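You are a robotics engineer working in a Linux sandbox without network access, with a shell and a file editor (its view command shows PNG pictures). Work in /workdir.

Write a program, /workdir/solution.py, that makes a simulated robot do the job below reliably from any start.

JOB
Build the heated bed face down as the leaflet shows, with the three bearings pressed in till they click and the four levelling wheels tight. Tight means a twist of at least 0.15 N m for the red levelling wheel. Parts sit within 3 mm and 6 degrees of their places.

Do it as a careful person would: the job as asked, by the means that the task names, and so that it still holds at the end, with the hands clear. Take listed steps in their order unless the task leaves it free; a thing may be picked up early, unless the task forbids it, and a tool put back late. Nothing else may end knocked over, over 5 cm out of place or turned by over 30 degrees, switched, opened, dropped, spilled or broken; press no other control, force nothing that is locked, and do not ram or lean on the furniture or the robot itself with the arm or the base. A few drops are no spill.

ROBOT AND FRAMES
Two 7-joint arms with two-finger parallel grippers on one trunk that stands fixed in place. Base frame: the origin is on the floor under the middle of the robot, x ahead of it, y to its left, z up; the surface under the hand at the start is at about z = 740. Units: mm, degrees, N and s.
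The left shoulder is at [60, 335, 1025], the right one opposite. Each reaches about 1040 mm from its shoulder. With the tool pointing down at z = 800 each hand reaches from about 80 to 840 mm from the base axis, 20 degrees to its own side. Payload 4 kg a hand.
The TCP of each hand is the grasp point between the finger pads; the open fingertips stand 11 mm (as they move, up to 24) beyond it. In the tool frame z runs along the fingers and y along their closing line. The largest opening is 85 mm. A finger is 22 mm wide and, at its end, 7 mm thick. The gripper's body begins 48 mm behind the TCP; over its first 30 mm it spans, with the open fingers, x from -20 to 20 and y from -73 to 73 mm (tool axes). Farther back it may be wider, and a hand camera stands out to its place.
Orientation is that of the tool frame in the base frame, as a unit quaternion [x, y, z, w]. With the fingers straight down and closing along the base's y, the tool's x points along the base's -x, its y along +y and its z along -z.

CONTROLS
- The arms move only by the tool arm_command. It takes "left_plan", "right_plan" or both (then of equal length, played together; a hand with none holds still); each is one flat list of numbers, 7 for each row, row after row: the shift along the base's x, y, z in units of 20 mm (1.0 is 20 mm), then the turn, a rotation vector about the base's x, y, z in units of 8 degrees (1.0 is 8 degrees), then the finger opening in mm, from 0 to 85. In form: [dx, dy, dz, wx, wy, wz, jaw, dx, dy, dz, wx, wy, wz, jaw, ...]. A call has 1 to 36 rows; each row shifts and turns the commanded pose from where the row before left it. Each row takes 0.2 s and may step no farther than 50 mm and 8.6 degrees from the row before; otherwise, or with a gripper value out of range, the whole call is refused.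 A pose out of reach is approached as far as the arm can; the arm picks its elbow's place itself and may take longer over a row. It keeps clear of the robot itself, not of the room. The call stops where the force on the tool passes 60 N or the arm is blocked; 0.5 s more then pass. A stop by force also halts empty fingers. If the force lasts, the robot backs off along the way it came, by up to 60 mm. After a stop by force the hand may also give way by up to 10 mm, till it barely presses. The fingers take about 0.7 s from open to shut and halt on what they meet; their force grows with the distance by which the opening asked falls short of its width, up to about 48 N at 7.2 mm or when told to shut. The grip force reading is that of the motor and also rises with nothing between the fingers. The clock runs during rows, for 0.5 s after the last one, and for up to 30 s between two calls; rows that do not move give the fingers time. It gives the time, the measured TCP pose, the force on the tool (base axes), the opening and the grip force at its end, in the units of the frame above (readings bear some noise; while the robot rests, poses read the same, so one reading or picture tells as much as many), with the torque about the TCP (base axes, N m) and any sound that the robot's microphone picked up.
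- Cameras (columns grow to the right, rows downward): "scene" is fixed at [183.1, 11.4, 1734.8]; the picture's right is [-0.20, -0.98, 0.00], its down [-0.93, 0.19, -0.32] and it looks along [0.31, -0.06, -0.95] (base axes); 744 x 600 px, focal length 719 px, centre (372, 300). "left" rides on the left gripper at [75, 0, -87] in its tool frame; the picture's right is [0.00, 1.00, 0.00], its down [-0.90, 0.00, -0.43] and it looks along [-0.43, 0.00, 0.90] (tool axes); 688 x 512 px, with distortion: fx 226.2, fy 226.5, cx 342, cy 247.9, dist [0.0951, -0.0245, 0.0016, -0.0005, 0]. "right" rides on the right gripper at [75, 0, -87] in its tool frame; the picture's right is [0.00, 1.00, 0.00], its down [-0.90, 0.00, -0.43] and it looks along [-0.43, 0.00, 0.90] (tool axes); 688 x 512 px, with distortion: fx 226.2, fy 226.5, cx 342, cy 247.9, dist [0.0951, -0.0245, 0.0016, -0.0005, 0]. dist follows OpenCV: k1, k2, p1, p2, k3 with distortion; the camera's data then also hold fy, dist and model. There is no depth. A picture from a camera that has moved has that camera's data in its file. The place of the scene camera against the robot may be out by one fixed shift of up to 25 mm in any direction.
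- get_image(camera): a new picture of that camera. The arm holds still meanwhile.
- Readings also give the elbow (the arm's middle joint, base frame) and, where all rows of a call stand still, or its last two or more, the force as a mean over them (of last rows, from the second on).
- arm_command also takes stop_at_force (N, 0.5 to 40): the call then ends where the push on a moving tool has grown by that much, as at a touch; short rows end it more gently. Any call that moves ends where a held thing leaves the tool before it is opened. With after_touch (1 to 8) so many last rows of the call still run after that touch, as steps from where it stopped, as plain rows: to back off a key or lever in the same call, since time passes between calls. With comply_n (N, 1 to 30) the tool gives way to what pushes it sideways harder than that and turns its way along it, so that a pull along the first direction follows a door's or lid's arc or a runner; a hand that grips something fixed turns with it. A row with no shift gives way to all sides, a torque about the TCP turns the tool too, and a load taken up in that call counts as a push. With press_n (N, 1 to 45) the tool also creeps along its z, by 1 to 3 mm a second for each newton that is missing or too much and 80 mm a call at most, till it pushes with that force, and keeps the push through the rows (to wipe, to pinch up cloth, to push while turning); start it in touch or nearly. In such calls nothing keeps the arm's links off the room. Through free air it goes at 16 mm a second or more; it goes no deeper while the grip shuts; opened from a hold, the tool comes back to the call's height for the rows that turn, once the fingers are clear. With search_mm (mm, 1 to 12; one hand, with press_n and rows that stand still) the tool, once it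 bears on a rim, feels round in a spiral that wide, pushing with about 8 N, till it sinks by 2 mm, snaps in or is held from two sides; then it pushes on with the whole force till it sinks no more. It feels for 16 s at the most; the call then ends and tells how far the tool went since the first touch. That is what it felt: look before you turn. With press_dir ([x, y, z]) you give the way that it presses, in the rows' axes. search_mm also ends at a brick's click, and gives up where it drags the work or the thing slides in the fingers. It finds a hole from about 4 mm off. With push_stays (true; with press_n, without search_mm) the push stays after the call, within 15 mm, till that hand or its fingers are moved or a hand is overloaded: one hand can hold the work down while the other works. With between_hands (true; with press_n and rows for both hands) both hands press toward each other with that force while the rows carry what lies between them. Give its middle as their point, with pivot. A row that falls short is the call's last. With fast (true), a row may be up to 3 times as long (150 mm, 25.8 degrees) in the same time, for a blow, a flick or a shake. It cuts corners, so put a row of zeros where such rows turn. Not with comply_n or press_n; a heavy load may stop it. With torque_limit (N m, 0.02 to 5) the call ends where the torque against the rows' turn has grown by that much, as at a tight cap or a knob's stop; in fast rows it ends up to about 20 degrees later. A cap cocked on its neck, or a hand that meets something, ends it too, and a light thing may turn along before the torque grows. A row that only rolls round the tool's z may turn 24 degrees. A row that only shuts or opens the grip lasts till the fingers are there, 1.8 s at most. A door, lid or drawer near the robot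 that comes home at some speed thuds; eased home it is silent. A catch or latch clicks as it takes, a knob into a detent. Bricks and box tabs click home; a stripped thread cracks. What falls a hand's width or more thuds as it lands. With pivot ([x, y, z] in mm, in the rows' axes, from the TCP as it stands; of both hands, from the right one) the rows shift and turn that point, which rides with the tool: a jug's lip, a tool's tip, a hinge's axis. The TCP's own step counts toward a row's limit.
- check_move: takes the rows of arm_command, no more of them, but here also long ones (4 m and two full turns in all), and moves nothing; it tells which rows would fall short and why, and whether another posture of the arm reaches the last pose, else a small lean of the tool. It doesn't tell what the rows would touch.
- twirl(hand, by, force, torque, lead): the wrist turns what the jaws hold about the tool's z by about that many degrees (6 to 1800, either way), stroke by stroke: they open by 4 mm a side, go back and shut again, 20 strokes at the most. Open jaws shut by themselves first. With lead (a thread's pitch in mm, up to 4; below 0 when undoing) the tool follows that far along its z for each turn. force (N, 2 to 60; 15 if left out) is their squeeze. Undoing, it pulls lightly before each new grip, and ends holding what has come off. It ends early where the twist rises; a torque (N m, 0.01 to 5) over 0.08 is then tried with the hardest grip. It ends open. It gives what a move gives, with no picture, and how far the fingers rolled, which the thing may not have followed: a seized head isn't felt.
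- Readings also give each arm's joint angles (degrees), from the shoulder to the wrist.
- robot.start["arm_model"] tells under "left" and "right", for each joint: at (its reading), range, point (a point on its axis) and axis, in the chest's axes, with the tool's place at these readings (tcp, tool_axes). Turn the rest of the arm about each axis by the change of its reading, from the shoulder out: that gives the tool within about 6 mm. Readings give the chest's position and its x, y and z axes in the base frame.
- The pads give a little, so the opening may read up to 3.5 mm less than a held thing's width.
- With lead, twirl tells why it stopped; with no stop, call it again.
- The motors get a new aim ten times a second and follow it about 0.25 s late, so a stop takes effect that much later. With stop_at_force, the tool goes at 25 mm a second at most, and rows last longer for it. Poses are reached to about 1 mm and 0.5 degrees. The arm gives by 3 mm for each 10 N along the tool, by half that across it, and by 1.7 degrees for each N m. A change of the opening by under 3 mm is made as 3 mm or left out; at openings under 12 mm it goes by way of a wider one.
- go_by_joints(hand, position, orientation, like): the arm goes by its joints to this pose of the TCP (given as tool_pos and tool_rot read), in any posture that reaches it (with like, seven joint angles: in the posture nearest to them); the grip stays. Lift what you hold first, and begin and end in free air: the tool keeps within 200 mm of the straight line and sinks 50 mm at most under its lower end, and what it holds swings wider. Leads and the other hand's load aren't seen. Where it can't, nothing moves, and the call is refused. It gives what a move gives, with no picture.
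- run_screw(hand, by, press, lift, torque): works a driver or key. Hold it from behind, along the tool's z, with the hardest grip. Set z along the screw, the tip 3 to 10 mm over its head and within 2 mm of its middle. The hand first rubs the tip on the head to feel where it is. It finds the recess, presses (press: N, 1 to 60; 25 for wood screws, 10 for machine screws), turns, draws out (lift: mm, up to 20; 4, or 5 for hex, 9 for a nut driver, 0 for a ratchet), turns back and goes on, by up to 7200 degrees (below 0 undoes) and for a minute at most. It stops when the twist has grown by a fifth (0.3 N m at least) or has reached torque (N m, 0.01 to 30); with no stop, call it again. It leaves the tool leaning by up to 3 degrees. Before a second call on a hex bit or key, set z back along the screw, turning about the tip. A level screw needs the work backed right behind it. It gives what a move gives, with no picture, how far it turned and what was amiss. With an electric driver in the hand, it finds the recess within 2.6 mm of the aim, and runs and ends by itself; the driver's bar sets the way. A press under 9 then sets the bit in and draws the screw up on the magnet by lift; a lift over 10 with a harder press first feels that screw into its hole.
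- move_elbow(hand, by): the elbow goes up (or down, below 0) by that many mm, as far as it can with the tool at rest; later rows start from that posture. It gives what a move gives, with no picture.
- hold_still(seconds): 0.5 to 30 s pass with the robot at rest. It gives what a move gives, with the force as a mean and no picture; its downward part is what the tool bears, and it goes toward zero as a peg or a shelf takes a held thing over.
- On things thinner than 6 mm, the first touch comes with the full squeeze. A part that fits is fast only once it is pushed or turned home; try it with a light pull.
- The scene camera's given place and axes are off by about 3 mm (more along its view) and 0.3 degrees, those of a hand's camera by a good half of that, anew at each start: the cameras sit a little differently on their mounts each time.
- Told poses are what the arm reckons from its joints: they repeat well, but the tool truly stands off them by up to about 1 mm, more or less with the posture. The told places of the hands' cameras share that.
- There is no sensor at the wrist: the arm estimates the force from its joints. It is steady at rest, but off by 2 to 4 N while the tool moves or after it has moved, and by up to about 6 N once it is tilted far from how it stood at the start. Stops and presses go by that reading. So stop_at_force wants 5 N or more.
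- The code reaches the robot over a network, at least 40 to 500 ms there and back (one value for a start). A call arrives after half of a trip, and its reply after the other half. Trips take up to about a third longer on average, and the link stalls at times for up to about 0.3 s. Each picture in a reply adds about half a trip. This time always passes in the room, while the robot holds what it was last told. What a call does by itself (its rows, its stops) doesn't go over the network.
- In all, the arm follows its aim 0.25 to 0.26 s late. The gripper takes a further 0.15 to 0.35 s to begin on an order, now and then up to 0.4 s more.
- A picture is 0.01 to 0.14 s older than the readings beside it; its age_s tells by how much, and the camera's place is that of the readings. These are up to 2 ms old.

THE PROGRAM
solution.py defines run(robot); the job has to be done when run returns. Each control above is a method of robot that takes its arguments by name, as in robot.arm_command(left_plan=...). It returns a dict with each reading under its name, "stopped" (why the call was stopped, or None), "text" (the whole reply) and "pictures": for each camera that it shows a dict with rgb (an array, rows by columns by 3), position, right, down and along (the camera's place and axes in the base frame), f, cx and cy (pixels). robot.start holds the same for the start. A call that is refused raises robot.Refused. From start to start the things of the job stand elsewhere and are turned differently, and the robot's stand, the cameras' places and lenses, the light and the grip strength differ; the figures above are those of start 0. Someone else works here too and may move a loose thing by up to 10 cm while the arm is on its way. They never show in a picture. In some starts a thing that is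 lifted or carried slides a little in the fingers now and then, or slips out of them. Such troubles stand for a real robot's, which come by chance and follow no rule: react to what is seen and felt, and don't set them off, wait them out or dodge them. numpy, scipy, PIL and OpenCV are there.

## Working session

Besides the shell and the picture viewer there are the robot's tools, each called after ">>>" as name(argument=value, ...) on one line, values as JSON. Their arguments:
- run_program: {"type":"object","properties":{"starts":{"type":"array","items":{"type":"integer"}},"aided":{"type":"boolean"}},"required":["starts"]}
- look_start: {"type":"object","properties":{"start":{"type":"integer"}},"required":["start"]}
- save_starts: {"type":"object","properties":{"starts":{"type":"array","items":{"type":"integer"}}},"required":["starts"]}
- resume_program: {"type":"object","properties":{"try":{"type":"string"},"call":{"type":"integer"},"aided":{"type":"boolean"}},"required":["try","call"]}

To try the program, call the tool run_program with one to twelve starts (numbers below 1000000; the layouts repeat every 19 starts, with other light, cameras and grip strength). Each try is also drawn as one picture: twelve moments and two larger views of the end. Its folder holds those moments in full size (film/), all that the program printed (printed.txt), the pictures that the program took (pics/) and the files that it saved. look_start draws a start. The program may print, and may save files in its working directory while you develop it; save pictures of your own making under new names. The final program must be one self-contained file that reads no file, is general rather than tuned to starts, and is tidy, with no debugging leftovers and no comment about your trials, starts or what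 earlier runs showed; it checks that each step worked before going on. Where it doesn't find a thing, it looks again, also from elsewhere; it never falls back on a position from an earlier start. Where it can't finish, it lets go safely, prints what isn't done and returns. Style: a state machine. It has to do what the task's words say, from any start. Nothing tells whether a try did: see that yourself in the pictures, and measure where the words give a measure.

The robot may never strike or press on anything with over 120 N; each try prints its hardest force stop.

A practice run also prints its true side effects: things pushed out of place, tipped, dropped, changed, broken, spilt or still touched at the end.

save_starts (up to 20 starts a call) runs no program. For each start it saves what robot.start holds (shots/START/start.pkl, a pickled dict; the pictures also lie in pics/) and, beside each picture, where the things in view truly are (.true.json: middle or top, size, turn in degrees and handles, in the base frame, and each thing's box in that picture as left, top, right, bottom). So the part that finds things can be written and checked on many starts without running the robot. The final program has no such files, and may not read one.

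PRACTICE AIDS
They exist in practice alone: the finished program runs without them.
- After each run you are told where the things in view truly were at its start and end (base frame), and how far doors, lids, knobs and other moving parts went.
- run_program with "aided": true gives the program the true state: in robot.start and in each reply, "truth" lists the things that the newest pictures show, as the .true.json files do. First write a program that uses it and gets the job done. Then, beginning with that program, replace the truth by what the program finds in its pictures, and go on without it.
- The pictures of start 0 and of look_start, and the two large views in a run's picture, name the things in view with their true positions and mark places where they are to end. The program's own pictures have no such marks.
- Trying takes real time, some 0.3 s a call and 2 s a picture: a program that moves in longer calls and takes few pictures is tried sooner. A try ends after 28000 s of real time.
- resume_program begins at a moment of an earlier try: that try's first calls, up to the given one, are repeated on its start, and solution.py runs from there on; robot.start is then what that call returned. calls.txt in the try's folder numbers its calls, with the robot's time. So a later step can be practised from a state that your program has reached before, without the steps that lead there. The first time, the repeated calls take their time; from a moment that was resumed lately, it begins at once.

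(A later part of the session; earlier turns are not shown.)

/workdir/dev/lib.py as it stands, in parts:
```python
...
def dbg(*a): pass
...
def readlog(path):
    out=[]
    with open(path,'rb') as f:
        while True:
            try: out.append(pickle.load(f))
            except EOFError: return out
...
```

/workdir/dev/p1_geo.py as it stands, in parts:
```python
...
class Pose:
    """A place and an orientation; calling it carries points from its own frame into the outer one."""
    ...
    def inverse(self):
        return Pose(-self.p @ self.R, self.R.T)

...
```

View /workdir/tmp/a.png

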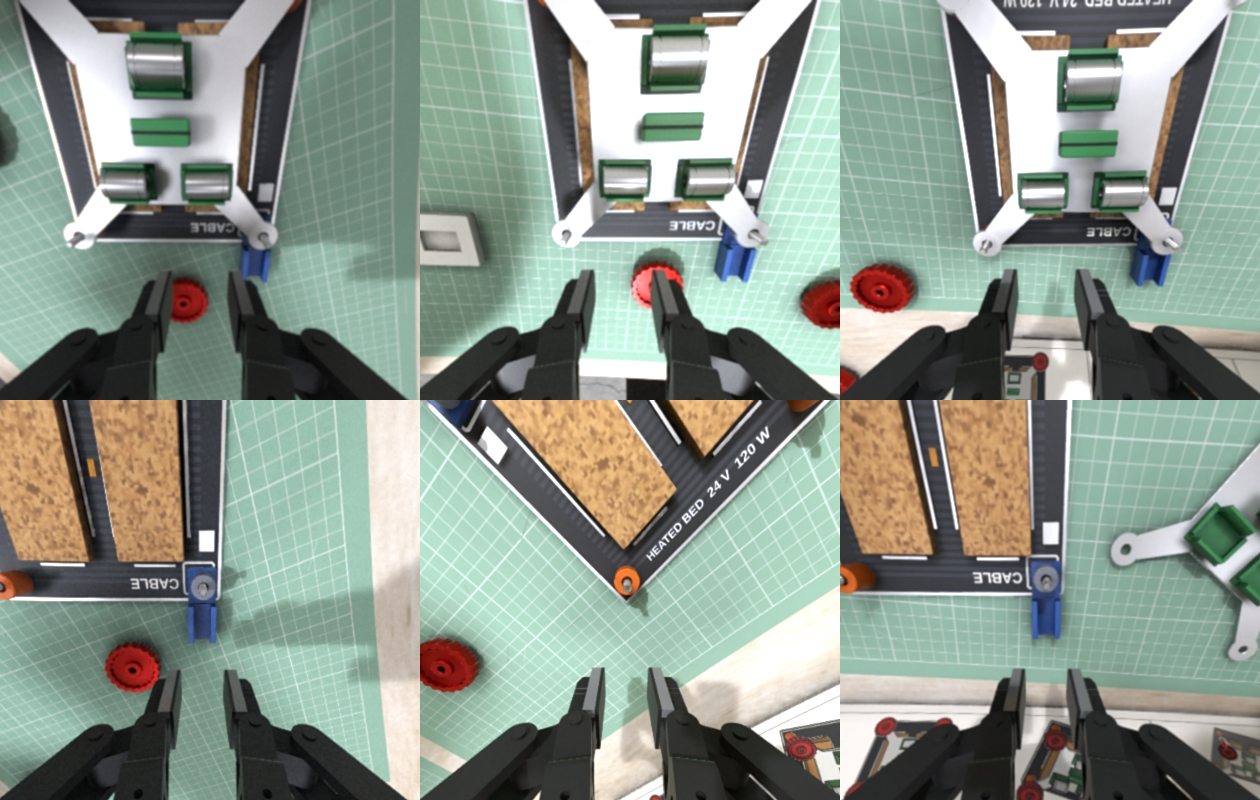

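View /workdir/tmp/b.png

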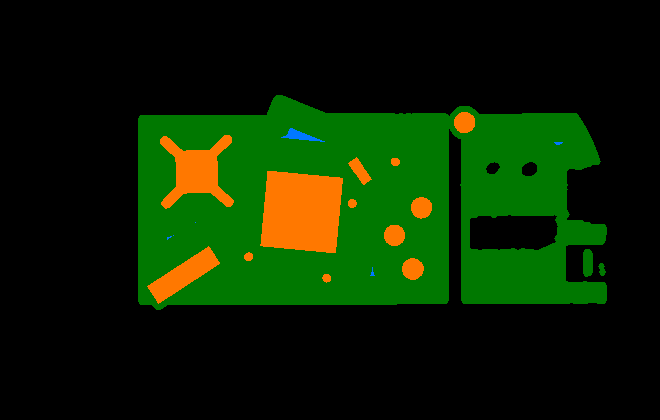

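```bash
cd /workdir/dev; cat > t10.py <<'EOF'
from lib import *
import re,collections
rows=collections.defaultdict(list)
names={'cork pad':'cork','cable bracket':'bracket','long spacer':'long sp','short spacer':'short sp','carriage':'carriage','levelling wheel':'wheel'}
for run in sorted(glob.glob('/workdir/runs/01[89]*')):
    L=readlog(run+'/log.pkl'); n=0
    for l in open(run+'/dbg.txt'):
        if l.startswith('PICK'): name=[k for k in names if k in l]; h='left' if ' left ' in l else 'right'
        m=re.match(r'\s+#(\d+) look',l)
        if m: n=int(m.group(1))
        if l.startswith('  grip w') and name:
            v=[float(x) for x in re.findall(r'-?\d+\.\d*',l)]
            xs=[]
            for i in range(n-1,n+7):
                a,k,d=L[i]
                if a!='arm_command' or abs(d[h+'_grip_width']-v[0])>1: continue
                P=Pose(d[h+'_tool_pos'],Rotation.from_quat(d[h+'_tool_rot']).as_matrix())
                c=[t for t in d['truth'] if names[name[0]] in t['name']]
                if c:
                    t=min(c,key=lambda t:np.linalg.norm(np.array(t['centre'])-P.p)); xs.append(P.inverse()(t['centre']))
            if xs and name[0] not in('cable bracket',): rows[name[0]].append((v[1],v[4],np.median(xs,0)[0],v[-1]))
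for k,r in rows.items():
    r=np.array(r); print(k,len(r),'held-true rms %.2f'%np.std(r[:,0]-r[:,2]),'mean %.2f'%np.mean(r[:,0]-r[:,2]),'| seen-true rms %.2f'%np.std(r[:,1]-r[:,2]),'mean %.2f'%np.mean(r[:,1]-r[:,2]),'| avg %.2f'%np.std((r[:,1]+r[:,0])/2-r[:,2]),'| seen-held %.2f %.2f max %.2f'%(np.mean(r[:,1]-r[:,0]),np.std(r[:,1]-r[:,0]),np.abs(r[:,1]-r[:,0]).max()))
print(np.array(rows['cork pad']).T)
EOF
python3 t10.py; cd ../runs; for s in 019_start*; do echo $s $(grep -c "  probe" $s/dbg.txt) $(grep -c "^FIT" $s/dbg.txt); done; cat 019_start*/dbg.txt | awk '/^FIT/{if(n>1)print name,n; name=$0;n=0} /  probe/{n++}' | sort | cut -c1-80; grep -h "  bracket" 019_start*/dbg.txt; grep -h -E "clicked|tips touch" 019_start*/dbg.txt | sort | uniq -c | sort -rn | head -20; grep -h pulled 019_start*/dbg.txt | tr '\n' ' '
```

```text
cork pad 26 held-true rms 0.67 mean -0.33 | seen-true rms 0.31 mean -0.08 | avg 0.42 | seen-held 0.25 0.62 max 1.93
long spacer 33 held-true rms 0.54 mean 0.05 | seen-true rms 0.39 mean 0.02 | avg 0.44 | seen-held -0.03 0.32 max 0.82
short spacer 10 held-true rms 0.68 mean 0.14 | seen-true rms 0.76 mean -0.08 | avg 0.70 | seen-held -0.22 0.37 max 0.97
carriage 10 held-true rms 0.51 mean -0.53 | seen-true rms 0.29 mean -0.35 | avg 0.31 | seen-held 0.18 0.56 max 1.58
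levelling wheel 37 held-true rms 0.52 mean 0.02 | seen-true rms 0.39 mean -0.50 | avg 0.37 | seen-held -0.52 0.54 max 1.76
[[ 0.59 -1.12  2.    0.17 -0.74 -0.68  0.22  0.14 -0.18 -0.66 -0.1  -0.42 -0.17  0.35  0.46  0.43 -0.07 -0.15 -0.21  0.52  0.27 -0.27 -0.03 -0.48  0.23 -0.36]
 [ 0.56  0.28  1.98  0.39 -0.84 -0.96  0.19 -0.08  0.28 -0.88  0.02  1.51 -0.51  0.46  0.66  0.36  0.45  1.71 -0.58  0.43 -0.02 -0.26  0.26 -0.03  0.23  0.66]
 [ 0.99  0.9   2.26  0.94 -0.4  -0.59  0.22  0.04  0.03 -0.97 -0.34  1.21 -0.37  0.65  0.51  0.28  0.35  2.08 -0.26  0.51  0.44 -0.21 -0.36 -0.09 -0.09  0.52]
 [ 0.74  0.96  0.92  0.94  0.98  0.98  0.92  0.92  0.93  0.94  0.98  0.97  0.95  0.94  0.95  0.97  0.95  0.99  0.94  0.98  0.95  1.    0.94  0.94  0.9   0.93]]
019_start10 1 1
019_start11 15 15
019_start12 35 16
019_start3 16 15
019_start4 31 16
019_start7 5 6
019_start8 33 16
019_start9 17 15
FIT bearing [  0. -26.  27.] left 4
FIT bearing [23. 26. 27.] left 2
FIT cable bracket [-62.  62.   0.] left 3
FIT cork pad [-30.   0.   3.] right 16
FIT cork pad [30.  0.  3.] left 16
FIT cork pad [30.  0.  3.] right 16
FIT long spacer [62. 62.  3.] right 2
FIT long spacer [62. 62.  3.] right 3
  bracket 0 -0.6408362413698114 [ 0.37  0.17 -0.02] 0.7404580152671756 97 0.5232791850729756 [-85.0, -85.0]
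  bracket 6 5.742027238758396 [-0.19  0.46 -0.05] 0.9017857142857143 101 0.446959038287442 [-106.0, -101.0]
  bracket 6 5.357321595966425 [-0.24  0.28 -0.03] 0.9009009009009009 100 0.42664653637928746 [-106.0, -101.0]
  bracket 0 0.02217644011318498 [ 0.1   0.37 -0.04] 0.8778625954198473 115 0.46971523283554967 [-106.0, -105.0]
  bracket 0 -0.011902876631381787 [ 0.22  0.31 -0.03] 0.8676470588235294 118 0.46274958001100763 [-106.0, -106.0]
  bracket 0 0.7426925848055248 [ 0.79  0.37 -0.05] 0.9734513274336283 110 0.4239978494206476 [158.0, 159.0]
  bracket 3 1.0810014511285715 [-0.27  0.15 -0.02] 0.782608695652174 90 0.4708548828539003 [-156.0, -155.0]
  bracket 0 -0.0753056540669661 [-0.11  0.13 -0.02] 0.972972972972973 108 0.42287120191622485 [93.0, 93.0]
  bracket 3 4.80251427493306 [ 0.06  0.16 -0.02] 0.8648648648648649 96 0.45208612412269394 [-96.0, -91.0]
  bracket 3 4.296500915173226 [ 0.2   0.26 -0.03] 0.8715596330275229 95 0.4564209958063564 [-96.0, -91.0]
  bracket 0 0.09982706000249664 [ 0.42  0.3  -0.04] 0.8074074074074075 109 0.4768238866311224 [-96.0, -95.0]
  bracket -3 -0.5546931029192024 [ 0.39  0.01 -0.  ] 0.7886178861788617 97 0.48078854503209645 [-96.0, -95.0]
     18   clicked True
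      1   tips touch [-0.18 -0.42 -0.24]
      1   tips touch [-0.05  0.78 -0.03]
      1   tips touch [ 0.73 -0.12  0.04]
      1   tips touch [ 0.54 -0.41 -0.9 ]
      1   tips touch [ 0.49 -0.48 -0.89]
      1   tips touch [ 0.35  0.04 -0.22]
      1   tips touch [ 0.32 -0.52 -0.2 ]
      1   tips touch [ 0.08 -0.7  -0.34]
  pulled 0.39 0.32   pulled 0.42 0.44   pulled 0.39 0.31   pulled 0.37 0.3   pulled 0.45 0.4   pulled 0.43 0.47   pulled 0.39 0.4   pulled 0.42 0.32   pulled 0.39 0.42   pulled 0.07 0.13   pulled 0.4 0.49   pulled 0.25 0.37   pulled 0.58 0.52   pulled 0.43 0.44   pulled 0.26 0.28   pulled 0.42 0.44   pulled -0.08 -0.13   pulled 0.46 0.55   pulled 0.37 0.38   pulled 0.41 0.35   pulled 0.51 0.45   pulled 0.6 0.58   pulled 0.41 0.51   pulled 0.37 0.39   pulled 0.47 0.41   pulled 0.45 0.48   pulled 0.45 0.37   pulled -0.07 0.01   pulled 0.43 0.37   pulled 0.37 0.49   pulled 0.44 0.41 
```

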